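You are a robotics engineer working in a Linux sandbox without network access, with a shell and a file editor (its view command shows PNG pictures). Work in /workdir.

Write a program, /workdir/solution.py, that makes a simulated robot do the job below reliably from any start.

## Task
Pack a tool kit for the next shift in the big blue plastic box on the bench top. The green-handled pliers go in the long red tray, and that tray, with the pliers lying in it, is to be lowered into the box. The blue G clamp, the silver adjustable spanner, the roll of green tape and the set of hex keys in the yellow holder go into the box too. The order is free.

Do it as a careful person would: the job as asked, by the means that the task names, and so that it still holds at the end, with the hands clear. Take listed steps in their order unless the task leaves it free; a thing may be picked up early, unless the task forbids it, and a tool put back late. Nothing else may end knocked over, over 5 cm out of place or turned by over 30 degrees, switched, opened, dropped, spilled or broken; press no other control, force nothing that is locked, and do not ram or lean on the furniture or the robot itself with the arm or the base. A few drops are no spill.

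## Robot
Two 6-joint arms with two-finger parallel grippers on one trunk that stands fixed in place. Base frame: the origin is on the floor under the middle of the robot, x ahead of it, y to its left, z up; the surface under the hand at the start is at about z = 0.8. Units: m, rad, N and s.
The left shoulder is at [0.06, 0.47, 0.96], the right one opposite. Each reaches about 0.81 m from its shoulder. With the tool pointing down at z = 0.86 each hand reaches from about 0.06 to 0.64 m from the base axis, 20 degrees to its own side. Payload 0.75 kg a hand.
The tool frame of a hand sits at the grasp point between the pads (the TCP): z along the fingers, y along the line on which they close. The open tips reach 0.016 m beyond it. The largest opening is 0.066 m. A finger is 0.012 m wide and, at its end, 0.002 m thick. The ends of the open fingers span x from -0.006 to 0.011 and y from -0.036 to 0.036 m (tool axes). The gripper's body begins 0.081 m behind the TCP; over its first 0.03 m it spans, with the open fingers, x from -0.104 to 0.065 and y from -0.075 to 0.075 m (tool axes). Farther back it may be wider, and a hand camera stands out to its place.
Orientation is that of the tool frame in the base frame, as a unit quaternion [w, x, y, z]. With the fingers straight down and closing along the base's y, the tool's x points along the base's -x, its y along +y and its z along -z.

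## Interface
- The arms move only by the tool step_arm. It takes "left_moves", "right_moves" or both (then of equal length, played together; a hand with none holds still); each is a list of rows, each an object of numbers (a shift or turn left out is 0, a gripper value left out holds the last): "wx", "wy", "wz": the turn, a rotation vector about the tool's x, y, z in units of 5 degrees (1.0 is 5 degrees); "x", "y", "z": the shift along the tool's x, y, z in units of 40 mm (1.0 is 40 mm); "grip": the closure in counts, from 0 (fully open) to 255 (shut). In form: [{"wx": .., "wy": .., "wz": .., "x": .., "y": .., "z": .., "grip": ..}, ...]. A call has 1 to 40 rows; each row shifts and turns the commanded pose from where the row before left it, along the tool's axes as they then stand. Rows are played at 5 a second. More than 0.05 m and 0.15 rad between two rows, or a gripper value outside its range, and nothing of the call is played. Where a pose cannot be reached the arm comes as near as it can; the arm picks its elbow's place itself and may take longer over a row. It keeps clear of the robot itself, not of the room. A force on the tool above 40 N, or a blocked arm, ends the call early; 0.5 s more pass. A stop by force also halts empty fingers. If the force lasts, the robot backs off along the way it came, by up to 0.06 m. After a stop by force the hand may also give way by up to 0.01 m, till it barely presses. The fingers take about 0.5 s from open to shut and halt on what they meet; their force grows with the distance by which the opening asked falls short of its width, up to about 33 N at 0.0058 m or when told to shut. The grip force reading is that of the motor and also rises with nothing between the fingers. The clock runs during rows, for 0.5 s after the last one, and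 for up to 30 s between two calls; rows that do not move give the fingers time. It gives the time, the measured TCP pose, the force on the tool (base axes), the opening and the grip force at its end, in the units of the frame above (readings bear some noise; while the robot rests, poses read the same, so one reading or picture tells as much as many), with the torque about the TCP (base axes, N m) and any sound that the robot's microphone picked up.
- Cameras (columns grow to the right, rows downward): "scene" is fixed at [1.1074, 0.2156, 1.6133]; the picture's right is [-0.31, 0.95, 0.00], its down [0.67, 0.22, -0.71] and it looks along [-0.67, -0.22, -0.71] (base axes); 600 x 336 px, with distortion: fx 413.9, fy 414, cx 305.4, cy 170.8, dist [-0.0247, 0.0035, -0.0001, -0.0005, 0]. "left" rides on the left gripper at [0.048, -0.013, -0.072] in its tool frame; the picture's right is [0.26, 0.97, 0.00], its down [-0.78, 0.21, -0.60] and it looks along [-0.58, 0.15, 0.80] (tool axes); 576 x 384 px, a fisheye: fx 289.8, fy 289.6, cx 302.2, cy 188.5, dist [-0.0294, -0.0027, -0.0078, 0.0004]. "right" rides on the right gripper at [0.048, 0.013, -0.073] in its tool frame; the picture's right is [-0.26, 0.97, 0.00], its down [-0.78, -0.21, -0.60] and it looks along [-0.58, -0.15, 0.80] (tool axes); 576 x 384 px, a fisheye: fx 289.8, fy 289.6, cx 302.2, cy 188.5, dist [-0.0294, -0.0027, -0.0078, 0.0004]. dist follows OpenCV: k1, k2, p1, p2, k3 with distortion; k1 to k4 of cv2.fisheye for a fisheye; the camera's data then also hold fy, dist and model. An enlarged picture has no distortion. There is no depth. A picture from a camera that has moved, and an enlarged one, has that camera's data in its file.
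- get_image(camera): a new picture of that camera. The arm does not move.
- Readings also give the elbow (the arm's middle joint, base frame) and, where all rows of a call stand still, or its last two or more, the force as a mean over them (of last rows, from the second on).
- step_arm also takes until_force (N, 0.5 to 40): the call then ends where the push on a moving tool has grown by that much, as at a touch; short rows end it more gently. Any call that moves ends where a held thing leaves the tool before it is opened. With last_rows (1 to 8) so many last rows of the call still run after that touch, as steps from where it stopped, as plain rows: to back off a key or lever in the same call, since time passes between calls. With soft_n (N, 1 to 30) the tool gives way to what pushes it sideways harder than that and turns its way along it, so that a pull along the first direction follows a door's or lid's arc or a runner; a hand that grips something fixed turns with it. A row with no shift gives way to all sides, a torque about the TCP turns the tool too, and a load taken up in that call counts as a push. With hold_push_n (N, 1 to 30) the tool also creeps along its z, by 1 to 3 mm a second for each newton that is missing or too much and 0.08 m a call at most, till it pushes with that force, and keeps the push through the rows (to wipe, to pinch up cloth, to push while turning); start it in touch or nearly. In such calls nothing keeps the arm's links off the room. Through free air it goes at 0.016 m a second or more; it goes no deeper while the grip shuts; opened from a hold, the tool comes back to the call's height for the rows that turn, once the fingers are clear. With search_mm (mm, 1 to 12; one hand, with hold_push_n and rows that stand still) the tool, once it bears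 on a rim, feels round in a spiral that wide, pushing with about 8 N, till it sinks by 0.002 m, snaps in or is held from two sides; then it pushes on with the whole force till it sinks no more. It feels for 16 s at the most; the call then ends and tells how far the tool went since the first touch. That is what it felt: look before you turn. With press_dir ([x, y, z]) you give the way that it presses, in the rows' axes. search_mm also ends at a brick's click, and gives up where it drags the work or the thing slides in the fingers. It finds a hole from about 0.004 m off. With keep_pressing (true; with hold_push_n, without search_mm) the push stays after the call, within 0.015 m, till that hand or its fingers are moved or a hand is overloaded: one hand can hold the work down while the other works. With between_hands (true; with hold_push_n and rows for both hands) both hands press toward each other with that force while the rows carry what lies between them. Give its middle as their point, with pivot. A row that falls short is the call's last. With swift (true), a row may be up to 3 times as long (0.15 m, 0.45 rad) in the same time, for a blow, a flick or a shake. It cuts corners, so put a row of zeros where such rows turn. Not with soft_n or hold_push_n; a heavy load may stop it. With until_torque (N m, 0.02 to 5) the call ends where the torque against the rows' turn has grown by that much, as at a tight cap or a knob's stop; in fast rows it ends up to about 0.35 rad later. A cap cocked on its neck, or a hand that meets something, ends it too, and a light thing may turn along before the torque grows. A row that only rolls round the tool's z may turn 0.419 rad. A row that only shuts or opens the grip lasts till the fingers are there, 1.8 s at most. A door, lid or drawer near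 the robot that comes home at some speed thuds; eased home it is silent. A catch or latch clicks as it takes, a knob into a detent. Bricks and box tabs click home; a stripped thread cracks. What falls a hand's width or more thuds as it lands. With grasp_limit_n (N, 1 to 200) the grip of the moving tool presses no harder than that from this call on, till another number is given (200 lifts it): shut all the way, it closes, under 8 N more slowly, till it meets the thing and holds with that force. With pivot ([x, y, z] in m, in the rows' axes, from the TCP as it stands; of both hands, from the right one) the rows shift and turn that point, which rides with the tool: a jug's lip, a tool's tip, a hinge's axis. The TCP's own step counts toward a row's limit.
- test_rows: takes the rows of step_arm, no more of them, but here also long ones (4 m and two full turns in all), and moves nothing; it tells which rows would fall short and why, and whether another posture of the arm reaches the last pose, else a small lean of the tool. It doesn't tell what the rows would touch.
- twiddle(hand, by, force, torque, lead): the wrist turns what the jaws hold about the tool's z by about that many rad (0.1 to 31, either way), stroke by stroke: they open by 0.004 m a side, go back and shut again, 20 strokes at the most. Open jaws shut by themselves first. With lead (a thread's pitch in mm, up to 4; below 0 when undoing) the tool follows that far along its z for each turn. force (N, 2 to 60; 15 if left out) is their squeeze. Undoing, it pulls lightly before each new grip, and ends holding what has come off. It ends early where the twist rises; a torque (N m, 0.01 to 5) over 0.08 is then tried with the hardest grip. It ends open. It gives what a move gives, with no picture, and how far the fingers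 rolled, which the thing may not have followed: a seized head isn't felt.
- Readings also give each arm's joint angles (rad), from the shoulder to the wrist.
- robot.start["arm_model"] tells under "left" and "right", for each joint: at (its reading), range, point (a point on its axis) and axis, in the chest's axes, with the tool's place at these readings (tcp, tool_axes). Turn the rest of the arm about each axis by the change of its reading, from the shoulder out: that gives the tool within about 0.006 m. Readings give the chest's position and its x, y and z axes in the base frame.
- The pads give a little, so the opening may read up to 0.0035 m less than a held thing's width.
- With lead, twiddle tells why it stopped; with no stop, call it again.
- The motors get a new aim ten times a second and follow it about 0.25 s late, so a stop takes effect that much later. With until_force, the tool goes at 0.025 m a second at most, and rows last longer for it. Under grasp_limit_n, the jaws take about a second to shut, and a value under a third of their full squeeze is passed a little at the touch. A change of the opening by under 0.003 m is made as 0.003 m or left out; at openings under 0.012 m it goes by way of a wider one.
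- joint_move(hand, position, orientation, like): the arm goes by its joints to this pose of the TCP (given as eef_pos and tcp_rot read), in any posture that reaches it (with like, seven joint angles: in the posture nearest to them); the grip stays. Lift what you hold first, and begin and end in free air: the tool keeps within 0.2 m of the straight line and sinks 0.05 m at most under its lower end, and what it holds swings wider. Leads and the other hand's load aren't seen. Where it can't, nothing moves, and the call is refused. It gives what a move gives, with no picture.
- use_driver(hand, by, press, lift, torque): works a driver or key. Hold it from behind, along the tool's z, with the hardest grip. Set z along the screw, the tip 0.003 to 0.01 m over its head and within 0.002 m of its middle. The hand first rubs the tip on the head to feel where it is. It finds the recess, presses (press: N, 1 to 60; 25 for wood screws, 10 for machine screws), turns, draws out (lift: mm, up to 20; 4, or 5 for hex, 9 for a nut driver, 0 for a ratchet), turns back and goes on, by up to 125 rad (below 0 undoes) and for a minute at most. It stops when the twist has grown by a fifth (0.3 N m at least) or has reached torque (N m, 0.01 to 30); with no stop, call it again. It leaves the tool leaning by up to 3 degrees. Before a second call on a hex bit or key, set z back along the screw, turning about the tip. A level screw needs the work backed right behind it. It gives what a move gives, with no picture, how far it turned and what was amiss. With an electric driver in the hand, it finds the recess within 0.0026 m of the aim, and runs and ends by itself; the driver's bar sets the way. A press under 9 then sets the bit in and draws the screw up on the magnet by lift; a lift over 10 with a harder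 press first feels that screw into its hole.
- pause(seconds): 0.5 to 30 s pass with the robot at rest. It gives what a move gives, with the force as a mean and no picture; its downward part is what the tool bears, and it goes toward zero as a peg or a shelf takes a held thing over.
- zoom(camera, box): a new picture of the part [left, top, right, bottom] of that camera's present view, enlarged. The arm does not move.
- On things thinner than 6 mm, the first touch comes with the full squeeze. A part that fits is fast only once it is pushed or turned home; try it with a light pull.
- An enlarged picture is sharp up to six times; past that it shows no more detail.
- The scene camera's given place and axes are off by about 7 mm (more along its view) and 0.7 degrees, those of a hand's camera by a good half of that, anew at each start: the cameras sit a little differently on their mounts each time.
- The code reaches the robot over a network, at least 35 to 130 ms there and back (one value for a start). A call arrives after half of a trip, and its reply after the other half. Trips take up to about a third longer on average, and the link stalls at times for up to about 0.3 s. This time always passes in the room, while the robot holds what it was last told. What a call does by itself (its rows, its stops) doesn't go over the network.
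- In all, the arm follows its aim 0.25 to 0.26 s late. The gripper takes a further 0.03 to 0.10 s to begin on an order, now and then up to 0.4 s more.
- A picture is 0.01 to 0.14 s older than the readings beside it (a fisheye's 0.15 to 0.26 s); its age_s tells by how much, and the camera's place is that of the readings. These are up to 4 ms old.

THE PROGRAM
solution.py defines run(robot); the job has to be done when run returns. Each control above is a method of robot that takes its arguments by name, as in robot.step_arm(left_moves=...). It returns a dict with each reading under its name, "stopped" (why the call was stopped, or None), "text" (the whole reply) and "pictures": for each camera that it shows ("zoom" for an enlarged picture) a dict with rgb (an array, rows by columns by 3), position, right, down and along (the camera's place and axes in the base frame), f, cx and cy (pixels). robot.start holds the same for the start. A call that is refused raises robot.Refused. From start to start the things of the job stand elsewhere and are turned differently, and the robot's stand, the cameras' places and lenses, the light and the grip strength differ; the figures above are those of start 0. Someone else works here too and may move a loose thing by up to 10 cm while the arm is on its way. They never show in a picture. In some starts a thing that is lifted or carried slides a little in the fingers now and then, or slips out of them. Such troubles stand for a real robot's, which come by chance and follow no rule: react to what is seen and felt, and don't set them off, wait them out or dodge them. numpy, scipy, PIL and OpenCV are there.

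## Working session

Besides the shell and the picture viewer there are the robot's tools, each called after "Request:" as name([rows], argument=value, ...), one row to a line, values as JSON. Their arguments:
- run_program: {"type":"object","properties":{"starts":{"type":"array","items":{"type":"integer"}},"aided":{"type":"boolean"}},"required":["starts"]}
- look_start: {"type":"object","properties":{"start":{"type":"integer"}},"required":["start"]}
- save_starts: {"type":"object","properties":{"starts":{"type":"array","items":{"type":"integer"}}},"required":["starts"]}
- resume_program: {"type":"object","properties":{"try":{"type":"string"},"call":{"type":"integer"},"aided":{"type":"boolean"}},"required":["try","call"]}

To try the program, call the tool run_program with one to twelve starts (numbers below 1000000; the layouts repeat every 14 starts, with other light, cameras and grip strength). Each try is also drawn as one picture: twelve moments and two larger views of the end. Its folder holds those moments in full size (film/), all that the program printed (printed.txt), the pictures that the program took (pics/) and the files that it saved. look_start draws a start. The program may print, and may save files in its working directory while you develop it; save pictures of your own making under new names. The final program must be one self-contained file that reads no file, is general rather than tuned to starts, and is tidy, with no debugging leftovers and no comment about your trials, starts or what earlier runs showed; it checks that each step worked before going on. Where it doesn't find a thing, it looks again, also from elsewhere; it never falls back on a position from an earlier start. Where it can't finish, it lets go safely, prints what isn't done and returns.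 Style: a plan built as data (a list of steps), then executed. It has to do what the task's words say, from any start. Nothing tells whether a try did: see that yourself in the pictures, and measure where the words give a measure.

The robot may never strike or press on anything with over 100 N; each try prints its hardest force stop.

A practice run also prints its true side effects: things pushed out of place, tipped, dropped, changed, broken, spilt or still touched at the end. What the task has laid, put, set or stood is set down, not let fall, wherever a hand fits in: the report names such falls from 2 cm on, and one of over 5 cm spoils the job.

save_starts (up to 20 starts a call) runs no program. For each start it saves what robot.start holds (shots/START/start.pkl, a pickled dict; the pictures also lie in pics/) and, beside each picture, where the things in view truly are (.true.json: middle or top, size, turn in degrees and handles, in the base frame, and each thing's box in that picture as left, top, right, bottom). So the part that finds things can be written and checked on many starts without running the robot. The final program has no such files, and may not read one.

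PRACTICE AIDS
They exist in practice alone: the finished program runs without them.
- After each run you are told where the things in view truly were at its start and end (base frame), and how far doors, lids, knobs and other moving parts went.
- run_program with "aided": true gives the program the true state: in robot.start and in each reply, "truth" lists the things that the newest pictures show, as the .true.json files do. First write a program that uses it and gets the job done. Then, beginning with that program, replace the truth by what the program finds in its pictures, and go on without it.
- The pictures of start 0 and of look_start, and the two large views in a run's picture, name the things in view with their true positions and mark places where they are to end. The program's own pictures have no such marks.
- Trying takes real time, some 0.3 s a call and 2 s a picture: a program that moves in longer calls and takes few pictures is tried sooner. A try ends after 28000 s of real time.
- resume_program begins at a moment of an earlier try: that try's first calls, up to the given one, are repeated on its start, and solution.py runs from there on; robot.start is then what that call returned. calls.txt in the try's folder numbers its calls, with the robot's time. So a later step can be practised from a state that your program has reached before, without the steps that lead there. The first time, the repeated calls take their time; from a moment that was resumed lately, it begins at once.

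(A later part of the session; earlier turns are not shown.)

```bash
cd /workdir/dev && cat p2.py
```

```text
# ---------------------------------------------------------------- the map

LEVEL = spread(60, 60, 0.6, 0.3, 0.3, 40)       # a thing that lies flat, but anywhere
ASKEW = spread(60, 60, 12, 10, 10, 40)          # one that may lie on another
JUST_LAID = spread(6, 6, 1.5, 1.5, 1.5, 4)
CERTAIN, SURE, LIKELY = 0.88, 0.7, 0.5          # scores of a match


@dataclass(eq=False)
class Shot:
    """A view, with the sensor that took it and where that was said to be."""
    view: View
    sensor: str
    anchor: np.ndarray      # the scene camera's stated pose, or the hand's reading
    mount: np.ndarray       # the camera in the anchor's frame


class Map:
    """Kalman filter over the poses of the things and the errors of the scene camera and the arms."""

    def __init__(self):
        names = ["scene", *SIDES, *SHAPES]
        self.slots = {name: np.arange(6 * k, 6 * k + 6) for k, name in enumerate(names)}
        self.poses = {name: np.eye(4) for name in names}
        self.shapes = {}                        # of the things whose place is known
        self.covariance = np.zeros((6 * len(names),) * 2)
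        self.loosen("scene", spread(9, 9, 9, 0.7, 0.7, 0.7))
        for side in SIDES:
            self.loosen(side, spread(4, 4, 4, 2.5, 2.5, 2.5))

    def loosen(self, name, covariance):
        self.covariance[np.ix_(self.slots[name], self.slots[name])] += covariance

    def put(self, name, shape, pose, covariance):
        self.covariance[self.slots[name]] = self.covariance[:, self.slots[name]] = 0
        self.shapes[name], self.poses[name] = shape, pose
        self.loosen(name, covariance)

    def forget(self, name):
        self.shapes.pop(name, None)

    def camera(self, shot):
        return nudge(shot.anchor, self.poses[shot.sensor]) @ shot.mount

    def within(self, pose, holder):
        """Whether a pose lies inside the walls of the box or the tray."""
        if holder not in self.shapes:
            return False
        shape, at = self.shapes[holder], (inv(self.poses[holder]) @ pose)[:3, 3]
        return shape.inset(at) > 0 and at[2] < shape.height

    def fits(self, shape, pose, holder):
        """Whether a shape at this pose is wholly in the box or the tray."""
        corners, walls = apply(inv(self.poses[holder]) @ pose, shape.corners), self.shapes[holder]
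        return walls.inset(corners).min() > -0.005 and corners[:, 2].max() < walls.height + 0.007

    def seated(self, name, holder):
        return {name, holder} <= self.shapes.keys() and self.fits(self.shapes[name], self.poses[name], holder)

    def contents(self, holder):
        """The things that lie in a thing."""
        if holder not in self.shapes or not self.shapes[holder].hollow:
            return []
        return [name for name in self.shapes if name not in (holder, "box") and self.within(self.poses[name], holder)]

    def level(self, name, pose):
        """The height of what the named thing would lie on there."""
        for holder in ("tray", "box"):
            if name not in (holder, "box") and self.within(pose, holder):
                return self.poses[holder][2, 3] + self.shapes[holder].hollow[2]
        return BENCH

    def hidden(self, shot, name):
        """A test for points, in the camera's frame, that walls hide from it."""
        walls = [(self.shapes[holder], inv(self.poses[holder]) @ self.camera(shot))
                 for holder in ("box", "tray") if holder in self.shapes and name not in (holder, "box")]
        if not walls:
            return None
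        return lambda points: np.any([shape.hides(apply(pose, points), pose[:3, 3]) for shape, pose in walls], 0)

    def sensitivity(self, shot, name):
        """How the thing's pose in the picture changes with each state of the filter."""
        pose = self.poses[name]
        lever = pose[:3, 3] - shot.anchor[:3, 3]
        back = np.kron(np.eye(2), pose[:3, :3].T)
        carry = np.eye(6)
        carry[:3, 3:] = np.cross(np.eye(3), lever).T
        jacobian = np.zeros((6, len(self.covariance)))
        jacobian[:, self.slots[name]], jacobian[:, self.slots[shot.sensor]] = back, -back @ carry
        return jacobian

    def absorb(self, shot, name, match, gate=30):
        """Take in a match, unless it contradicts the map."""
        eye = inv(match.pose)[:3, 3]
        vague = self.shapes[name].vague
        noise = 2 * match.noise + spread(0.6, 0.6, 0.6, 0.6, 0.6, 0.4) * vague ** 2
        noise[:3, :3] += np.outer(eye, eye) * min(0.007 * vague, 0.006 / norm(eye)) ** 2
        before, change = dict(self.poses), np.zeros(len(self.covariance))
        for _ in range(3):
            jacobian = self.sensitivity(shot, name)
            miss = untwist(inv(self.poses[name]) @ self.camera(shot) @ match.pose) + match.offset + jacobian @ change
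            weight = inv(jacobian @ self.covariance @ jacobian.T + noise)
            gain = self.covariance @ jacobian.T @ weight
            change = gain @ miss
            self.poses = {key: nudge(pose, twist(change[self.slots[key]])) for key, pose in before.items()}
        if miss @ weight @ miss > gate:
            self.poses = before
            return False
        self.covariance -= gain @ jacobian @ self.covariance
        self.covariance = (self.covariance + self.covariance.T) / 2
        return True

    def adopt(self, shot, name, shape, match):
        """Take in a match as a fresh sighting, wherever the thing was thought to be."""
        pose = self.camera(shot) @ match.pose
        yaw, before, contents = yaw_of(pose), self.poses[name], self.contents(name)
        if shape.period:
            yaw = yaw_of(before) + wrap(yaw - yaw_of(before), shape.period)
        lying = flat(*pose[:2, 3], yaw, self.level(name, pose))
        for covariance, gate in ((LEVEL, 30), (ASKEW, np.inf)):
            self.put(name, shape, lying, covariance)
            if self.absorb(shot, name, match, gate):
                break
        for other in contents:
            self.put(other, self.shapes[other], self.poses[name] @ inv(before) @ self.poses[other], JUST_LAID)

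    def track(self, shot, name):
        """Match a thing near where it is thought to be; gives the match and whether it was taken in."""
        shape, pose = self.shapes[name], inv(self.camera(shot)) @ self.poses[name]
        jacobian = self.sensitivity(shot, name)
        covariance = jacobian @ self.covariance @ jacobian.T + spread(2, 2, 2, 1, 1, 1)
        doubt = np.sqrt(np.diag(covariance))
        reach = 2.5 * (doubt[:3].max() + doubt[3:].max() * shape.radius) * shot.view.f / norm(pose[:3, 3])
        match = fit(shot.view, shape.colour, shape.contour, pose, covariance, reach, self.hidden(shot, name))
        return match, match.support > SURE and match.in_view > 0.15 and self.absorb(shot, name, match)

    def seek(self, shot, name, area):
        """The shapes and matches by which a thing may show in an area, the best first."""
        camera, hidden, found = self.camera(shot), self.hidden(shot, name), []
        for shape in SHAPES[name]:
            for pose in candidates(shot.view, camera, shape, BENCH, area, hidden):
                pose[2, 3] = self.level(name, pose)
                match = fit(shot.view, shape.colour, shape.contour, inv(camera) @ pose,
                            spread(20, 20, 8, 2, 2, 9), 11, hidden)
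                found.append((shape, match))
                if match.score > CERTAIN:
                    return found[-1:]
        return sorted(found, key=lambda item: -item[1].score)


def around(pose, reach):
    return tuple((centre - reach, centre + reach) for centre in pose[:2, 3])


# ---------------------------------------------------------------- the arms

UPRIGHT = np.diag([-1.0, 1, -1, 1])         # between the tool frame and the hand frame
UPPER_ARM, FOREARM, WRIST = 0.306, 0.300, 0.200
EASY_REACH, REACH = 0.560, 0.588            # from the shoulder to the wrist
GIVE = np.array([3.8, 6.8, 3.8, 10, 10, 30]) * 1e-3     # of the joints, rad per N m
IDLE = np.array([0, 0.8, -0.25, 0, 0, 0])               # their torques in free air, friction aside
ROW_KEYS, ROW_UNITS = ("x", "y", "z", "wx", "wy", "wz"), np.repeat([0.04, 5 * DEG], 3)
CRUISE = BENCH + 0.178                      # height of the TCP on its way
TOUCH = 3.0                                 # upward force on the hand that tells of a touch, N


class Trouble(Exception):
    """A step did not go as planned."""


class Link:
    """The robot, with its latest readings."""

    def __init__(self, robot):
        self.robot, self.readings = robot, robot.start

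    def call(self, control, **arguments):
        try:
            reply = getattr(self.robot, control)(**arguments)
        except self.robot.Refused as refusal:
            raise Trouble(f"{control} was refused: {refusal}") from refusal
        if "left_eef_pos" in reply:
            self.readings = reply
        return reply


class Arm:
    """One arm, moved by the true poses of its hand."""

    def __init__(self, side, link, chart):
        self.side, self.link, self.chart = side, link, chart
        self.load = None                    # the Load that it carries
        start = link.readings
        chest = frame(np.transpose(start["chest axes"]), start["chest position"])
        self.shoulder = apply(chest, start["arm_model"][side]["point"][1])
        self.sign = 1 if side == "left" else -1
        self.home = flat(self.shoulder[0] + 0.22, self.shoulder[1] - 0.07 * self.sign, 0, BENCH + 0.27)
        self.mount = inv(self.reading) @ View(start["pictures"][side]).stated
        self.mount[:3, 3] = (-0.048, -0.0128 * self.sign, 0.0725)

    @property
    def reading(self):
        w, *xyz = self.read("tcp_rot")
        return frame(Rotation.from_quat([*xyz, w]).as_matrix(), self.read("eef_pos")) @ UPRIGHT

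    @property
    def pose(self):
        return nudge(self.reading, self.chart.poses[self.side])

    def read(self, name):
        return self.link.readings[f"{self.side}_{name}"]

    def parts(self):
        """The hand and the forearm as convex parts in the base frame."""
        ends = np.array([self.read("elbow"), apply(self.pose, (0, 0, WRIST))])
        hand = [apply(self.pose, part) for part in HAND_BLOCKS + finger_blocks(self.read("width"))]
        return hand + tube([(*end, 0.045, 0.045) for end in ends])

    def as_read(self, poses):
        """The readings at which the hand truly has these poses."""
        error, poses = self.chart.poses[self.side], np.array(poses)
        poses[..., :3, :3] = error[:3, :3].T @ poses[..., :3, :3]
        poses[..., :3, 3] -= error[:3, 3]
        return poses

    def span(self, readings):
        """From the shoulder to the wrist."""
        return readings[..., :3, 3] + WRIST * readings[..., :3, 2] - self.shoulder

    def joints(self, readings):
        """Heading, rise of the upper arm, bend of the elbow, and the wrist's roll, pitch and turn."""
        span = self.span(readings)
        length = norm(span, axis=-1)
        bend = np.arccos(np.clip((length ** 2 - UPPER_ARM ** 2 - FOREARM ** 2) / (2 * UPPER_ARM * FOREARM), -1, 1))
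        rise = np.arcsin(span[..., 2] / length) + np.arctan2(np.sin(bend), UPPER_ARM / FOREARM + np.cos(bend))
        heading = np.arctan2(span[..., 1], span[..., 0])
        x, y, z = np.moveaxis(readings[..., :3, :3], (-2, -1), (0, 1))
        x, y = np.cos(heading) * x + np.sin(heading) * y, np.cos(heading) * y - np.sin(heading) * x
        x, z = np.cos(rise - bend) * x + np.sin(rise - bend) * z, np.cos(rise - bend) * z - np.sin(rise - bend) * x
        wrist = np.arctan2(-y[2], z[2]), np.arcsin(np.clip(x[2], -1, 1)), np.arctan2(-x[1], x[0])
        return np.stack([heading, rise, bend, *wrist], -1)

    def reading_at(self, joints):
        heading, rise, bend = joints[:3]
        upper_arm = frame(turn([0, 0, heading]) @ turn([0, -rise, 0]), self.shoulder) @ shift(x=UPPER_ARM)
        forearm = frame(turn([0, bend, 0])) @ shift(x=FOREARM)
        return upper_arm @ forearm @ frame(Rotation.from_euler("XYZ", joints[3:]).as_matrix()) @ shift(z=-WRIST)

    def torques(self, reading, force, moment):
        """What the joints bear for a force and a moment at the wrist."""
        joints = self.joints(reading)
        moved = np.array([self.reading_at(joints + step) for step in 1e-5 * np.eye(6)])
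        turns = Rotation.from_matrix(moved[:, :3, :3] @ reading[:3, :3].T).as_rotvec()
        return -((self.span(moved) - self.span(reading)) @ force + turns @ moment) / 1e-5

    @property
    def effort(self):
        force = self.link.readings.get(f"{self.side}_mean force", self.read("contact_force"))
        return self.torques(self.reading, force, self.read("wrist_torque"))

    def friction(self, reading):
        """The torque that each joint needs to move; the shoulder's grows with the arm's overhang."""
        return np.array([0.25, 0.8 + 4.5 * norm(self.span(reading)[:2]), 1.85, 0.1, 0.35, 0.03])

    def burden(self, way):
        """The downward force on the hand, once it has moved up (way 1) or down (way -1)."""
        return (self.effort - IDLE - way * self.friction(self.reading))[1] / norm(self.span(self.reading)[:2])

    def strain(self, poses):
        """How hard these poses are on the arm's reach and its wrist; infinite if out of range."""
        readings = self.as_read(poses)
        length = norm(self.span(readings), axis=-1)
        *_, roll, pitch, yaw = np.moveaxis(self.joints(readings), -1, 0)
        bent = np.arccos(-np.sin(pitch))
        turned = np.abs(yaw) + 0.5 * np.abs(roll)
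        cost = 5 * ramp(length, 0.515, REACH) ** 4 + ramp(turned, 60 * DEG, 140 * DEG) ** 2 + ramp(bent, 1.8, 2.1)
        possible = (0.17 < length) & (length < REACH) & (turned < 140 * DEG) & (0.4 < bent) & (bent < 2.1)
        return np.where(possible, cost, np.inf)

    def drawn_in(self, pose, reach, span=None):
        """The pose, moved level toward the shoulder as far as this reach asks."""
        span = self.span(self.as_read(pose)) if span is None else span
        excess = max(0, 1 - np.sqrt(max(reach ** 2 - span[2] ** 2, 0)) / norm(span[:2]))
        return shift(*(-excess * span[:2])) @ pose

    def line(self, start, goal, pace):
        """Readings from start to goal: straight, and turning the way that the wrist allows."""
        ends = []
        for reading in (start, goal):
            heading = np.arctan2(*self.span(reading)[1::-1])
            yaw = heading + wrap(yaw_of(reading) - heading)
            ends.append(np.r_[untwist(frame(turn([0, 0, -yaw]) @ reading[:3, :3], reading[:3, 3])), yaw])
        change = ends[1] - ends[0]
        count = int(max(norm(change[:3]) / pace, norm(change[3:]) / (4 * pace))) + 1
        between = [ends[0] + change * share for share in np.arange(1, count + 1) / count]
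        between = [frame(turn([0, 0, p[6]]) @ turn(p[3:6]), p[:3]) for p in between]
        reach = np.clip(max(norm(self.span(start)), norm(self.span(goal))), EASY_REACH, REACH + 0.003)
        return [self.drawn_in(reading, reach, self.span(reading)) for reading in between]
< truncated lines 301-318 >
...fort - idle[0]) / self.friction(path[0])]
        limits = np.clip(shares[0], -1.5, -0.95), np.clip(shares[0], 0.95, 1.5)
        for change in np.diff(joints, axis=0):
            shares.append(np.clip(shares[-1] + 600 * change, *limits))
        return joints + GIVE * (np.array(idle) + np.array(shares) * [self.friction(reading) for reading in path])

    def move(self, goal, pace):
        """Go to a pose in a straight line, slowly where the arm is stretched; gives why it was stopped, if it was."""
        aims, rows = self.aims([self.reading] + self.line(self.reading, self.as_read(goal), pace)), []
        for before, after in zip(aims, aims[1:]):
            step = untwist(UPRIGHT @ inv(self.reading_at(before)) @ self.reading_at(after) @ UPRIGHT)
            swing = np.abs(after - before)[1:3].max() / np.interp(after[2], (0.75, 1.0), (0.025, 0.12))
            parts = int(max(norm(step[:3]) / 0.045, norm(step[3:]) / 0.14, swing)) + 1
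            rows += [dict(zip(ROW_KEYS, (step / parts / ROW_UNITS).tolist()))] * parts
        stopped = self.play(rows + [{}] * 2)
        self.check_grip()
        return stopped

    def check_grip(self):
        if self.load and self.read("width") < 0.4 * self.load.width:
            raise Trouble(f"the {self.unload(LEVEL)} slipped out of the fingers")

    def unload(self, covariance):
        """Put the load on the map as lying under the hand; gives its name."""
        load, chart, self.load = self.load, self.chart, None
        lying = self.pose @ inv(load.holds()[1].pose)
        lying[2, 3] = BENCH
        lying = flat(*lying[:2, 3], yaw_of(lying), chart.level(load.hold.name, lying))
        chart.put(load.hold.name, load.hold.shape, lying, covariance)
        for name, (shape, pose) in load.contents.items():
            chart.put(name, shape, lying @ pose, covariance)
        return load.hold.name

    def go(self, goal, pace=0.03):
        """Go to a pose in free air; with the arm stretched, its own friction may stop it on the way."""
        for slower in range(1, 7):
            stopped = self.move(goal, pace / slower)
            if not stopped:
                return
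            if norm(self.span(self.reading)) < EASY_REACH - 0.01:
                break
        raise Trouble(f"the {self.side} arm was stopped: {stopped}")

    def lower(self, goal):
        """Go down to a pose in short steps, until the hand bears on something; gives how much is left."""
        overhang = norm(self.span(self.as_read(goal))[:2])
        for reading in self.line(self.reading, self.as_read(goal), 0.04 * max(overhang, 0.2)):
            self.go(nudge(reading, self.chart.poses[self.side]), 0.01)
            if self.burden(-1) < -TOUCH * max(1, 0.4 / overhang):
                break
        return self.pose[2, 3] - goal[2, 3]

    def settle(self, goal, tolerance, tries=4):
        """Correct the hand's pose until it is at the goal."""
        for _ in range(tries):
            miss = untwist(inv(self.pose) @ goal)
            if norm(miss[:3]) < tolerance and norm(miss[3:]) < tolerance / 0.12:
                return
            self.go(goal)

    def fingers(self, opening, **options):
        count = float(np.clip(255 * (1 - opening / FULL_OPENING), 0, 255))
        return self.play([{"grip": count}, {}], **options)


# ---------------------------------------------------------------- choosing grips and places

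def wire(part, step=0.01):
    """Points along the edges of a block."""
    pairs = [(a, a | bit) for a in range(8) for bit in (1, 2, 4) if not a & bit]
    return np.vstack([np.linspace(part[a], part[b], int(norm(part[a] - part[b]) / step) + 2) for a, b in pairs])


BODY = np.vstack([wire(part) for part in HAND_BLOCKS])
PINCH = np.array([-0.003, 0, -0.012])       # where the fingers press, in the hand frame
ROOM = 0.09                                 # from the box, for an upright hand to work beside it


def hand_points(opening):
    return np.vstack([BODY] + [wire(part, 0.006) for part in finger_blocks(opening)])


def crowding(gap, least, wanted):
    """The cost of a gap: none if it is as wanted, infinite under the least."""
    return np.where(gap < least, np.inf, 3 * (1 - ramp(gap, least, wanted)) ** 2)


@dataclass(eq=False)
class Hold:
    """An arm's hand on a thing."""
    arm: Arm
    name: str
    shape: Shape
    grip: Grip
    pose: np.ndarray        # of the hand in the thing's frame
    cost: float


@dataclass(eq=False)
class Load:
    """A thing that is being carried."""
    hold: Hold              # as it was taken
    pose: np.ndarray        # of the hand in the thing's frame, as last seen
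    width: float            # of the fingers when they had shut on it
    origin: np.ndarray      # of the thing where it was taken
    contents: dict          # the shapes, and the poses in its frame, of what lies in it
    weight: float = 0.0

    def holds(self):
        """Two ways to set it down: held level as it hangs, or left to be turned level by the floor."""
        pinch = apply(self.hold.pose, PINCH)
        slide = self.hold.pose @ inv(self.pose)
        level = frame(turn([0, 0, yaw_of(slide)]), apply(slide, pinch)) @ shift(*-pinch)
        droop = np.arccos(min(slide[2, 2], 1))
        headroom = crowding(apply(self.pose, BODY)[:, 2].min(), 0.008, 0.025)
        return [replace(self.hold, pose=self.pose, cost=headroom),
                replace(self.hold, pose=inv(level) @ self.hold.pose, cost=(droop / (8 * DEG)) ** 2)]


def hand_on(grip, flip, pitch, roll):
    """The hand's pose in a thing's frame, at a grip and with a lean in degrees."""
    rotation = Rotation.from_euler("ZYX", [grip.yaw + flip, pitch * DEG, roll * DEG]).as_matrix()
    tips = block((-0.008, 0.002), (-grip.opening / 2, grip.opening / 2), (-TIP,)) @ rotation.T
    x, y, _ = rotation @ PINCH
    return frame(rotation, (grip.x - x, grip.y - y, grip.tip_height - tips[:, 2].min()))


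def clearance_cost(chart, lying, points, name, margin=0.0):
    """The cost of how near points in the frame of a thing, lying at a pose, come to the other things."""
    cost = 0.0
    for other, shape in chart.shapes.items():
        near = apply(inv(chart.poses[other]) @ lying, points)
        near = near[(near[:, 2] < shape.height + 0.04) & (norm(near[:, :2], axis=1) < shape.radius + 0.04)]
        if other != name and len(near):
            gap = shape.distance(near, shape.hollow and chart.within(lying, other))
            cost += crowding(gap - margin, *((0.006, 0.03) if shape.height > 0.05 else (-0.002, 0.012)))
    return cost


def tray_grips(chart):
    """Pinches of the tray's long walls, the cheapest beside the weight of what lies in it."""
    weight = sum(0.75 * apply(inv(chart.poses["tray"]) @ chart.poses[name], (0.012, 0, 0))[0]
                 for name in chart.contents("tray")[:1])
    return [Grip(x, y, 0, 0.0025, 0.013, 0.007, ((x - weight) / 0.03) ** 2, roll=8)
            for x in weight + np.arange(-0.04, 0.041, 0.01) for y in (-0.031, 0.031)]


def holds_on(chart, arms, name):
    """The ways in which the arms can take a thing where it lies, the easiest first."""
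    lying, holds = chart.poses[name], []
    for grip in tray_grips(chart) if name == "tray" else chart.shapes[name].grips:
        points = hand_points(grip.opening)
        pitches = [p for p in (0, 10, -10, 18, -18, 25, -25, 32, -32, 38, -38, 44, -44) if abs(p) <= grip.pitch]
        rolls = [r for r in (0, 8, -8, 16, -16, 24, -24, 30, -30) if abs(r) <= grip.roll]
        for flip, pitch, roll in itertools.product((0, np.pi), pitches, rolls):
            pose = hand_on(grip, flip, pitch, roll)
            strains = [(arm, arm.strain(shift(z=0.03) @ lying @ pose)) for arm in arms]
            strains = [(arm, strain) for arm, strain in strains if np.isfinite(strain)]
            if strains:
                cost = grip.cost + (pitch / grip.pitch) ** 2 + 2 * abs(roll / max(grip.roll, 1))
                cost += crowding(apply(pose, BODY)[:, 2].min(), 0.008, 0.025)
                cost += clearance_cost(chart, lying, apply(pose, points), name)
                holds += [Hold(arm, name, chart.shapes[name], grip, pose, cost + strain)
                          for arm, strain in strains if np.isfinite(cost)]
    return sorted(holds, key=lambda hold: hold.cost)


class Places:
    """Where on the box's floor a thing can be laid with one of its holds, in the box's frame."""

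    def __init__(self, chart, holds):
        shape = holds[0].shape
        length, width, floor = BOX.hollow
        walls = np.array([length, width, length, width]) / 2
        grid = [np.arange(-(size // 0.024), size // 0.024 + 1) * 0.012 for size in (length, width)]
        x, y, turns = (column.ravel() for column in np.meshgrid(*grid, np.arange(len(HEADINGS))))
        spun = (np.arange(len(HEADINGS)) - turns[:, None]) % len(HEADINGS)
        moved = np.c_[x, y] @ DIRECTIONS.T
        room = (walls - (shape.extents[spun] + moved)[:, ::QUARTER]).min(1)
        x, y, turns, spun, moved, room = (column[room > 0.008] for column in (x, y, turns, spun, moved, room))
        self.poses = np.array([flat(0, 0, yaw, floor) for yaw in HEADINGS])[turns]
        self.poses[:, 0, 3], self.poses[:, 1, 3] = x, y
        self.outlines = shape.extents[spun] + moved
        self.fingers = self.outlines.copy()
        self.costs, self.holds = np.full(len(x), np.inf), np.full(len(x), None)
        over_rim = shift(z=BOX.height + 0.02) @ chart.poses["box"] @ self.poses
        for hold in holds[:200]:
            points = apply(hold.pose, hand_points(hold.grip.width + 0.02))
            low = extents(points[points[:, 2] < BOX.height + 0.012])
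            gap = (walls - low[spun[:, ::QUARTER]] - moved[:, ::QUARTER]).min(1)
            costs = hold.cost + crowding(gap, 0.008, 0.035)
            better = np.flatnonzero(costs < self.costs)
            costs[better] += hold.arm.strain(over_rim[better] @ hold.pose)
            better = better[costs[better] < self.costs[better]]
            self.costs[better], self.holds[better] = costs[better], hold
            self.fingers[better] = extents(points[points[:, 2] < 0.03])[spun[better]] + moved[better]
        self.costs += crowding(room, 0.008, 0.03)
        keep = np.isfinite(self.costs)
        for column in ("poses", "outlines", "fingers", "costs", "holds"):
            setattr(self, column, getattr(self, column)[keep])

    def beside(self, outline_there):
        """What it costs at each place that something with these extents lies in the box."""
        opposite = np.roll(outline_there, 2 * QUARTER)
        gap = np.minimum((-self.outlines - opposite).max(1), (-self.fingers - opposite).max(1) + 0.005)
        return 3 * ramp(-gap, -0.022, 0) ** 2 + 20 * ramp(-gap, -0.005, 0.003) + 300 * np.maximum(-gap, 0)


def arrange(places, there):
    """A place for each thing, such that they cost least together; by taking some out and laying them anew."""
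    alone = [options.costs + sum(map(options.beside, there)) for options in places]

    @functools.lru_cache(200)
    def pair(thing, other, place):
        return places[thing].beside(places[other].outlines[place])

    def costs(thing, layout):
        return alone[thing] + sum(pair(thing, *laid) for laid in layout.items())

    random, found = np.random.default_rng(0), []
    total, layout = np.inf, {}
    for heat in np.tile(np.geomspace(2, 0.05, 60), 3 * len(places) - 2):
        trial = {thing: place for thing, place in layout.items() if random.random() < 0.55}
        for thing in random.permutation([thing for thing in range(len(places)) if thing not in trial]).tolist():
            trial[thing] = np.argmin(costs(thing, trial) - heat * random.gumbel(size=len(alone[thing])))
        cost = sum(costs(thing, {other: trial[other] for other in range(thing)})[trial[thing]] for thing in trial)
        if cost < total + 20 * heat:
            total, layout = cost, trial
            found.append((total, layout))
    return min(found, key=lambda item: item[0])


def place_in_box(chart, holds, later):
    """The hold, and the pose in the box, that leave the best places for the later things."""
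    there = [extents(apply(inv(chart.poses["box"]) @ chart.poses[name], chart.shapes[name].corners))
             for name in chart.contents("box") if name != holds[0].name]
    first = Places(chart, holds)
    if not len(first.costs):
        raise Trouble(f"no place in the box can be reached with the {holds[0].name}")
    total, layout = arrange([first] + [places for places in later if len(places.costs)], there)
    place_in_box.total = total
    return first.holds[layout[0]], first.poses[layout[0]]


def place_in_tray(chart, holds):
    """The hold, and the pose in the tray, by which a thing is laid along its middle."""
    options = []
    for hold, yaw in itertools.product(holds, (0, np.pi)):
        seat = flat(0, 0, yaw, TRAY.hollow[2]) @ shift(x=-0.012)
        lying, points = chart.poses["tray"] @ seat, apply(hold.pose, hand_points(hold.grip.width + 0.003))
        cost = hold.cost + hold.arm.strain(shift(z=0.06) @ lying @ hold.pose) + (hold.pose[0, 0] > 0)
        options.append((cost + clearance_cost(chart, lying, points[points[:, 2] > 0.025], hold.name), hold, seat))
    cost, hold, seat = min(options, key=lambda option: option[0])
    if not np.isfinite(cost):
        raise Trouble(f"the tray cannot be reached with the {hold.name}")
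    return hold, seat


def room_beside(chart, name, pose):
    """How far from the box the hand has to work on a thing that lies at this pose."""
    spot = [(grip.x, grip.y, 0) for grip in chart.shapes[name].grips] + [(0, 0, 0)]
    return BOX.distance(apply(inv(chart.poses["box"]) @ pose, spot[:1]))


def place_aside(chart, holds):
    """A hold, and a free pose on the bench close by, where the box is not in the hand's way."""
    name, shape = holds[0].name, holds[0].shape
    rim, _ = walk(hull(shape.corners) * [1, 1, 0], 0.008)
    steps, options = np.arange(-0.12, 0.121, 0.012), []
    for x, y, yaw in itertools.product(steps, steps, np.arange(-2, 3) * 15 * DEG):
        lying = nudge(chart.poses[name], flat(x, y, yaw))
        cost = crowding(room_beside(chart, name, lying), ROOM + 0.005, ROOM + 0.025) + norm([x, y, 0.1 * yaw]) / 0.03
        if np.isfinite(cost):
            options.append((cost + 2 * clearance_cost(chart, lying, rim, name, 0.008), lying))
    options = [(cost + hold.cost + hold.arm.strain(shift(z=0.03) @ lying @ hold.pose)
                + clearance_cost(chart, lying, apply(hold.pose, hand_points(hold.grip.opening)), name), hold, lying)
               for cost, lying in sorted(options, key=lambda option: option[0])[:15] for hold in holds[:15]]
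    cost, hold, lying = min(options, key=lambda option: option[0], default=(np.inf, None, None))
    if not np.isfinite(cost):
        raise Trouble(f"there is no free place near the {name}")
    return hold, lying
```

```bash
cd /workdir/dev && cat p3.py
```

```text
# ---------------------------------------------------------------- looking

def at_height(pose, z):
    return shift(z=z - pose[2, 3]) @ pose


def apart(a, b):
    """How far two poses differ, with a turn counted at 0.1 m from its axis."""
    difference = untwist(inv(a) @ b)
    return norm(difference[:3]) + 0.1 * norm(difference[3:])


class Scout:
    """Moves the hands over the bench, and keeps the map up to date with the cameras."""

    def __init__(self, robot):
        self.link, self.chart = Link(robot), Map()
        self.arms = [Arm(side, self.link, self.chart) for side in SIDES]
        self.first_pictures = robot.start["pictures"]
        self.scene = View(self.first_pictures["scene"])
        self.whites = {}

    def hover(self, arm, pose, reach=EASY_REACH):
        """The pose at a height where the hand and its load clear the box."""
        height = CRUISE
        if arm.load:
            corners = np.vstack([apply(at_height(hand, 0) @ inv(arm.load.pose), arm.load.hold.shape.corners)
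                                 for hand in (arm.pose, pose)])
            height = max(height, BENCH + BOX.height + 0.035 - corners[:, 2].min())
        return arm.drawn_in(at_height(pose, height), reach)

    def rise(self, arm):
        if arm.pose[2, 3] < self.hover(arm, arm.pose)[2, 3] - 0.012:
            arm.go(self.hover(arm, arm.pose), pace=0.015)

    def travel(self, arm, goal):
        """Go up and over to a pose, with the other arm out of the way."""
        for other in self.arms:
            if other is not arm and apart(other.pose, other.home) > 0.05:
                self.rise(other)
                other.go(other.home)
        if apart(arm.pose, goal) > 0.02:
            self.rise(arm)
            arm.go(goal, pace=0.02 if arm.load else 0.03)

    def go_home(self):
        for arm in self.arms:
            self.travel(arm, arm.home)

    def hand_shot(self, arm, picture=None):
        if picture is None:
            self.link.call("pause", seconds=0.5)
            arm.check_grip()
            picture = self.link.call("get_image", camera=arm.side)["pictures"][arm.side]
        view = View(picture, self.whites.get(arm.side))
        view.cover(finger_blocks(arm.read("width")), inv(arm.mount))
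        if arm.load:
            self.measure_load(arm, view)
            shape = arm.load.hold.shape
            view.cover(shape.seen + shape.bare, inv(arm.load.pose @ arm.mount))
        return Shot(view, arm.side, arm.reading, arm.mount)

    def measure_load(self, arm, view):
        """Find how the carried thing lies in the hand; it may have slid or swung round the pinch."""
        load, shape, wobble = arm.load, arm.load.hold.shape, arm.load.hold.grip.wobble
        best = None
        for roll, pitch in itertools.product((0, wobble, -wobble), (0, 15, -15, 35, -35)):
            hand = load.pose @ shift(*PINCH) @ frame(turn([roll * DEG, pitch * DEG, 0])) @ shift(*-PINCH)
            match = fit(view, shape.colour, shape.contour, inv(hand @ arm.mount),
                        spread(4, 1.5, 1.5, wobble, 8, min(wobble, 4)), 22, pivot=hand @ shift(*PINCH))
            slid = apply(inv(arm.mount @ match.pose), PINCH) - apply(load.pose, PINCH)
            match.support *= norm(slid) < 0.025
            if best is None or match.in_view > 0.15 and match.support > best.support + 0.15:
                best = match
            if best.support > SURE:
                break
        if best.support > LIKELY:
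            load.pose = inv(arm.mount @ best.pose)
        return best

    def scene_shot(self, area):
        """An enlarged picture of an area of the bench, or None if the scene camera does not see it."""
        camera = nudge(self.scene.stated, self.chart.poses["scene"])
        pixels = self.scene.pixels(apply(inv(camera), block(*area, (BENCH, BENCH + 0.03))))
        size = self.scene.blind.shape[::-1]
        low, high = np.clip(pixels.min(0), 0, size), np.clip(pixels.max(0), 0, size)
        if (high - low).min() < 20:
            return None
        reply = self.link.call("zoom", camera="scene", box=[int(edge) for edge in (*low, *high)])
        view = View(reply["pictures"]["zoom"], self.scene.white)
        shot = Shot(view, "scene", view.stated, np.eye(4))
        for arm in self.arms:
            view.cover(arm.parts(), inv(self.chart.camera(shot)))
        return shot

    def nearest_arm(self, point):
        return min(self.arms, key=lambda arm: norm(point[:2] - arm.shoulder[:2]))

    def search(self, name, shots, area, least, ruled_out=()):
        """Put a thing on the map where it shows best in these shots, within reach and by at least this score."""
        best = None
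        for shot in filter(None, shots):
            for shape, match in self.chart.seek(shot, name, area):
                point = (self.chart.camera(shot) @ match.pose)[:2, 3]
                if match.score > least and norm(point - self.nearest_arm(point).shoulder[:2]) < 0.8 \
                        and all(norm(point - other) > 0.03 for other in ruled_out):
                    best, least = (shot, name, shape, match), match.score
            if least > CERTAIN:
                break
        if best:
            self.chart.adopt(*best)
        return bool(best)

    def refresh(self, shot, target=None):
        """Bring the map up to date with a shot, seeking the target and what has gone; gives what it showed."""
        chart, shown = self.chart, set()
        if target in chart.shapes and target != "box":
            chart.loosen(target, spread(4, 4, 0, 0, 0, 3))
        for name in [name for name in SHAPES if shot and name in chart.shapes]:
            match, taken = chart.track(shot, name)
            sought = name == target or match.in_view > 0.6 and match.support < 0.4
            if taken or sought and self.search(name, [shot], around(chart.poses[name], 0.12), SURE):
                shown.add(name)
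        return shown

    def overview(self):
        """Check the box, and what lies round it, with the scene camera."""
        return self.refresh(self.scene_shot(around(self.chart.poses["box"], 0.3)), "box")

    def look_over(self, arm, point, bearing=0.0):
        """A shot of a point on the bench by a hand camera above it."""
        heading = np.arctan2(*(point[:2] - arm.shoulder[:2])[::-1]) + bearing
        self.travel(arm, arm.drawn_in(flat(*point[:2], heading, CRUISE + 0.015) @ shift(x=-0.06), EASY_REACH))
        return self.hand_shot(arm)

    def vantages(self):
        """Shots that together cover the work area, from ever more places."""
        for ys in ((-0.6, -0.1), (0.1, 0.6), (-0.25, 0.25)):
            self.go_home()
            yield self.scene_shot(((0.25, 0.8), ys))
        for arm in self.arms:
            self.go_home()
            yield self.hand_shot(arm)
        for y, x in itertools.product((-0.1, -0.3, -0.5, 0.1, 0.3, 0.5), (0.36, 0.6)):
            yield self.look_over(self.nearest_arm(np.array([x, y])), np.array([x, y]))

    def leads(self, name):
        """The places where a thing may be, one by one, with the thing put on the map at each."""
        if name in self.chart.shapes:
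            yield self.chart.poses[name][:2, 3]
        tried = []
        for shot in self.vantages():
            if self.search(name, [shot], WORK_AREA, LIKELY, tried):
                tried.append(self.chart.poses[name][:2, 3])
                yield tried[-1]

    def find(self, name):
        """Look at a thing from above, wherever it now is; gives the things that this look showed."""
        for point in self.leads(name):
            for bearing in (0, 0.6, -0.6):
                shown = self.overview() if name == "box" else set()
                if name not in shown:
                    shown = self.refresh(self.look_over(self.nearest_arm(point), point, bearing), name)
                if name in shown:
                    return shown
            self.chart.forget(name)
        raise Trouble(f"the {name} cannot be found")

    def inspect(self, names, shown=frozenset()):
        """Make sure where these things are, unless they have just been shown."""
        for name in names:
            if name not in shown:
                shown = shown | self.find(name)

    def survey(self):
        """Calibrate the hand cameras, and put on the map what can be seen from afar."""
        self.search("box", [Shot(self.scene, "scene", self.scene.stated, np.eye(4))], WORK_AREA, LIKELY)
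        for arm in self.arms:
            picture = self.first_pictures[arm.side]
            arm.mount = calibrate_mount(View(picture), arm.mount, arm.read("width"))
            self.refresh(self.hand_shot(arm, picture))
        shots = list(itertools.islice(self.vantages(), 5))
        for arm, shot in zip(self.arms, shots[3:]):
            self.whites[arm.side] = shot.view.white
        for name in SHAPES:
            if name in self.chart.shapes or self.search(name, shots, WORK_AREA, LIKELY):
                for shot in filter(None, shots):
                    self.chart.track(shot, name)


# ---------------------------------------------------------------- handling

class Blocked(Trouble):
    """The load could not be set down there; it is still in the hand."""


class Packer(Scout):
    """Carries out the steps of a plan."""

    def __init__(self, robot, plan):
        super().__init__(robot)
        self.plan, self.made = plan, set()

    def ready(self, step):
        return step.carrying is None or self.chart.seated(step.carrying, step.thing)

    def done(self, step):
        return step in self.made and self.chart.seated(step.thing, step.holder) and self.ready(step)

    def holds(self, name):
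        holds = holds_on(self.chart, self.arms, name)
        if not holds:
            raise Trouble(f"the {name} cannot be reached")
        return holds

    def choose(self, step, holds, later):
        return place_in_box(self.chart, holds, later) if step.holder == "box" else place_in_tray(self.chart, holds)

    def later_places(self, step):
        """Where in the box the things of the other open steps could go."""
        names = [other.thing for other in self.plan if other is not step and not self.done(other)
                 and other.holder == step.holder and other.thing in self.chart.shapes]
        return [Places(self.chart, holds) for holds in (holds_on(self.chart, self.arms, name) for name in names) if holds]

    def pick(self, hold):
        arm, name, chart = hold.arm, hold.name, self.chart

        def goal():
            return chart.poses[name] @ hold.pose

        def check(shown):
            points = apply(hold.pose, hand_points(hold.grip.opening))
            if not shown or chart.shapes[name] is not hold.shape or apart(goal(), planned) > 0.025:
                raise Trouble(f"the {name} is no longer where it was")
            if not np.isfinite(clearance_cost(chart, chart.poses[name], points, name)):
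                raise Trouble(f"there is no room for the hand at the {name}")

        planned = goal()
        arm.fingers(hold.grip.opening)
        self.travel(arm, self.hover(arm, planned))
        self.overview()
        self.refresh(self.hand_shot(arm))
        check(True)
        arm.settle(self.hover(arm, goal()), 6 * MM, 1)
        if arm.lower(shift(z=0.04) @ goal()) > 0.015:
            raise Trouble(f"something is in the way of the {name}")
        check(name in self.refresh(self.hand_shot(arm), name))
        arm.settle(shift(z=0.03) @ goal(), 2 * MM, 3)
        left = arm.lower(goal())
        if left > 0.011:
            raise Trouble(f"the fingers came down on the {name}")
        arm.settle(shift(z=max(left - MM, 0)) @ goal(), 1.5 * MM, 3)
        arm.fingers(0)
        width = arm.read("width")
        if not max(hold.grip.width - 0.009, 0.3 * hold.grip.width) < width < hold.grip.width + 0.009:
            arm.fingers(max(hold.grip.opening, width + 0.004))
            raise Trouble(f"the fingers missed the {name}")
        lying = chart.poses[name]
        contents = {other: (chart.shapes[other], inv(lying) @ chart.poses[other]) for other in chart.contents(name)}
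        taken = replace(hold, pose=inv(lying) @ arm.pose)
        arm.load = Load(taken, taken.pose, width, lying, contents)
        for other in (name, *contents):
            chart.forget(other)
        self.made = {step for step in self.made if name not in (step.thing, step.carrying)}
        arm.go(shift(z=0.04) @ arm.pose, pace=0.008)
        arm.load.weight = np.clip(arm.burden(1), 0, 7)
        self.hand_shot(arm)

    def lay(self, arm, step, later):
        """Bring the load down until it rests in the step's holder."""
        chart, load, holder = self.chart, arm.load, step.holder
        holds = load.holds()
        hold, seat = self.choose(step, holds, later)
        planned = chart.poses[holder] @ seat

        def goal():
            return chart.poses[holder] @ seat @ load.holds()[holds.index(hold)].pose

        def look(shown=frozenset()):
            shown = shown | self.refresh(self.hand_shot(arm), None if holder in shown else holder)
            if holder not in shown:
                shown = self.refresh(self.scene_shot(around(planned, 0.25)), holder)
            if holder not in shown or apart(chart.poses[holder] @ seat, planned) > 0.02:
                raise Blocked(f"the {holder} is no longer where it was")

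        self.travel(arm, self.hover(arm, goal(), REACH))
        look(self.overview() & {"box"})
        arm.settle(self.hover(arm, goal(), REACH), 5 * MM, 2)
        heights, tolerance = ((0.035,), 4 * MM) if holder == "box" else ((0.055, 0.035), 1.3 * MM)
        for height in heights:
            if arm.lower(shift(z=height) @ goal()) > 0.015:
                raise Blocked(f"something is in the way into the {holder}")
            look({"box"})
            arm.settle(shift(z=height) @ goal(), tolerance)
        arm.lower(shift(z=-0.002) @ goal())
        self.hand_shot(arm)
        if not chart.fits(load.hold.shape, arm.pose @ inv(load.pose), holder) or arm.pose[2, 3] > goal()[2, 3] + 0.015:
            raise Blocked(f"the {step.thing} did not come down in the {holder}")

    def release(self, arm, gap):
        """Let go of the load and draw the fingers out; gives the things that a look then shows."""
        arm.fingers(arm.read("width") + gap)
        name = arm.unload(JUST_LAID)
        arm.go(shift(z=0.04) @ arm.pose, pace=0.008)
        shown = self.refresh(self.hand_shot(arm), name)
        self.withdraw(arm)
        return shown

    def put(self, arm, lying):
        """Lower the load to a pose below it and leave it there."""
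        arm.lower(shift(z=-0.002) @ lying @ arm.load.holds()[1].pose)
        self.release(arm, 0.005)

    def withdraw(self, arm):
        self.rise(arm)
        if arm.read("width") < FULL_OPENING - 0.004:
            arm.fingers(FULL_OPENING)

    def set_aside(self, name):
        """Move a thing a little way off the box, so that the hand has room there."""
        hold, lying = place_aside(self.chart, self.holds(name))
        self.pick(hold)
        hold.arm.go(shift(z=0.04) @ lying @ hold.pose, pace=0.01)
        self.put(hold.arm, lying)

    def perform(self, step):
        """Make a step, and look whether it holds."""
        chart, things = self.chart, [name for name in (step.thing, step.carrying) if name]
        self.inspect(["box", step.holder] + things, {"box"} & chart.shapes.keys())
        if self.done(step):
            return
        if step.holder == "tray" and room_beside(chart, "tray", chart.poses["tray"]) < ROOM:
            self.set_aside("tray")
            self.inspect([step.holder] + things)
        if not self.ready(step):
            raise Trouble(f"the {step.thing} does not hold the {step.carrying}")
        later = self.later_places(step)
        hold, _ = self.choose(step, self.holds(step.thing), later)
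        self.pick(hold)
        for tries_left in (2, 1, 0):
            try:
                self.lay(hold.arm, step, later)
                break
            except Blocked:
                if not tries_left:
                    raise
                self.rise(hold.arm)
        self.made.add(step)
        self.inspect(things, self.release(hold.arm, 0.012 if step.holder == "box" else 0.005))
        if not self.done(step):
            raise Trouble(f"the {step.thing} did not stay in the {step.holder}")

    def put_back(self, arm):
        self.travel(arm, self.hover(arm, arm.load.origin @ arm.load.hold.pose))
        self.put(arm, arm.load.origin)

    def put_down(self, arm):
        self.put(arm, at_height(arm.pose @ inv(arm.load.holds()[1].pose), BENCH))

    def recover(self):
        """Leave the hands empty, open and up; a load goes back to where it was taken."""
        for arm in self.arms:
            for way in (self.put_back, self.put_down):
                with suppress(Trouble):
                    if arm.load:
                        way(arm)
            with suppress(Trouble):
                self.withdraw(arm)

    def review(self):
        """With the hands out of the way, see whether the steps that were made still hold."""
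        self.go_home()
        shown = self.overview() if "box" in self.chart.shapes else set()
        self.inspect(["box"] + [step.thing for step in self.plan if step in self.made], shown)


# ---------------------------------------------------------------- the plan

@dataclass(frozen=True)
class Step:
    """Lay a thing in a holder, with another thing lying in it if one is named."""
    thing: str
    holder: str
    carrying: str = None


PLAN = [
    Step("pliers", "tray"),
    Step("tray", "box", carrying="pliers"),
    Step("clamp", "box"),
    Step("spanner", "box"),
    Step("hex keys", "box"),
    Step("tape", "box"),
]
ROUNDS, TRIES = 3, 3        # passes through the plan, and tries of a step in each


def run(robot):
    packer = Packer(robot, PLAN)

    def attempt(action, *arguments):
        try:
            action(*arguments)
        except Trouble as trouble:
            print(f"Trouble: {trouble}.")
            packer.recover()

    attempt(packer.survey)
    for _ in range(ROUNDS):
        for step in PLAN:
            for _ in range(TRIES):
                if not packer.done(step) and packer.ready(step):
                    attempt(packer.perform, step)
        attempt(packer.review)
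        if all(map(packer.done, PLAN)):
            break
    attempt(packer.go_home)
    undone = [f"the {step.thing} into the {step.holder}" for step in PLAN if not packer.done(step)]
    print(f"Not done: {', '.join(undone)}." if undone else "The kit is packed.")
```

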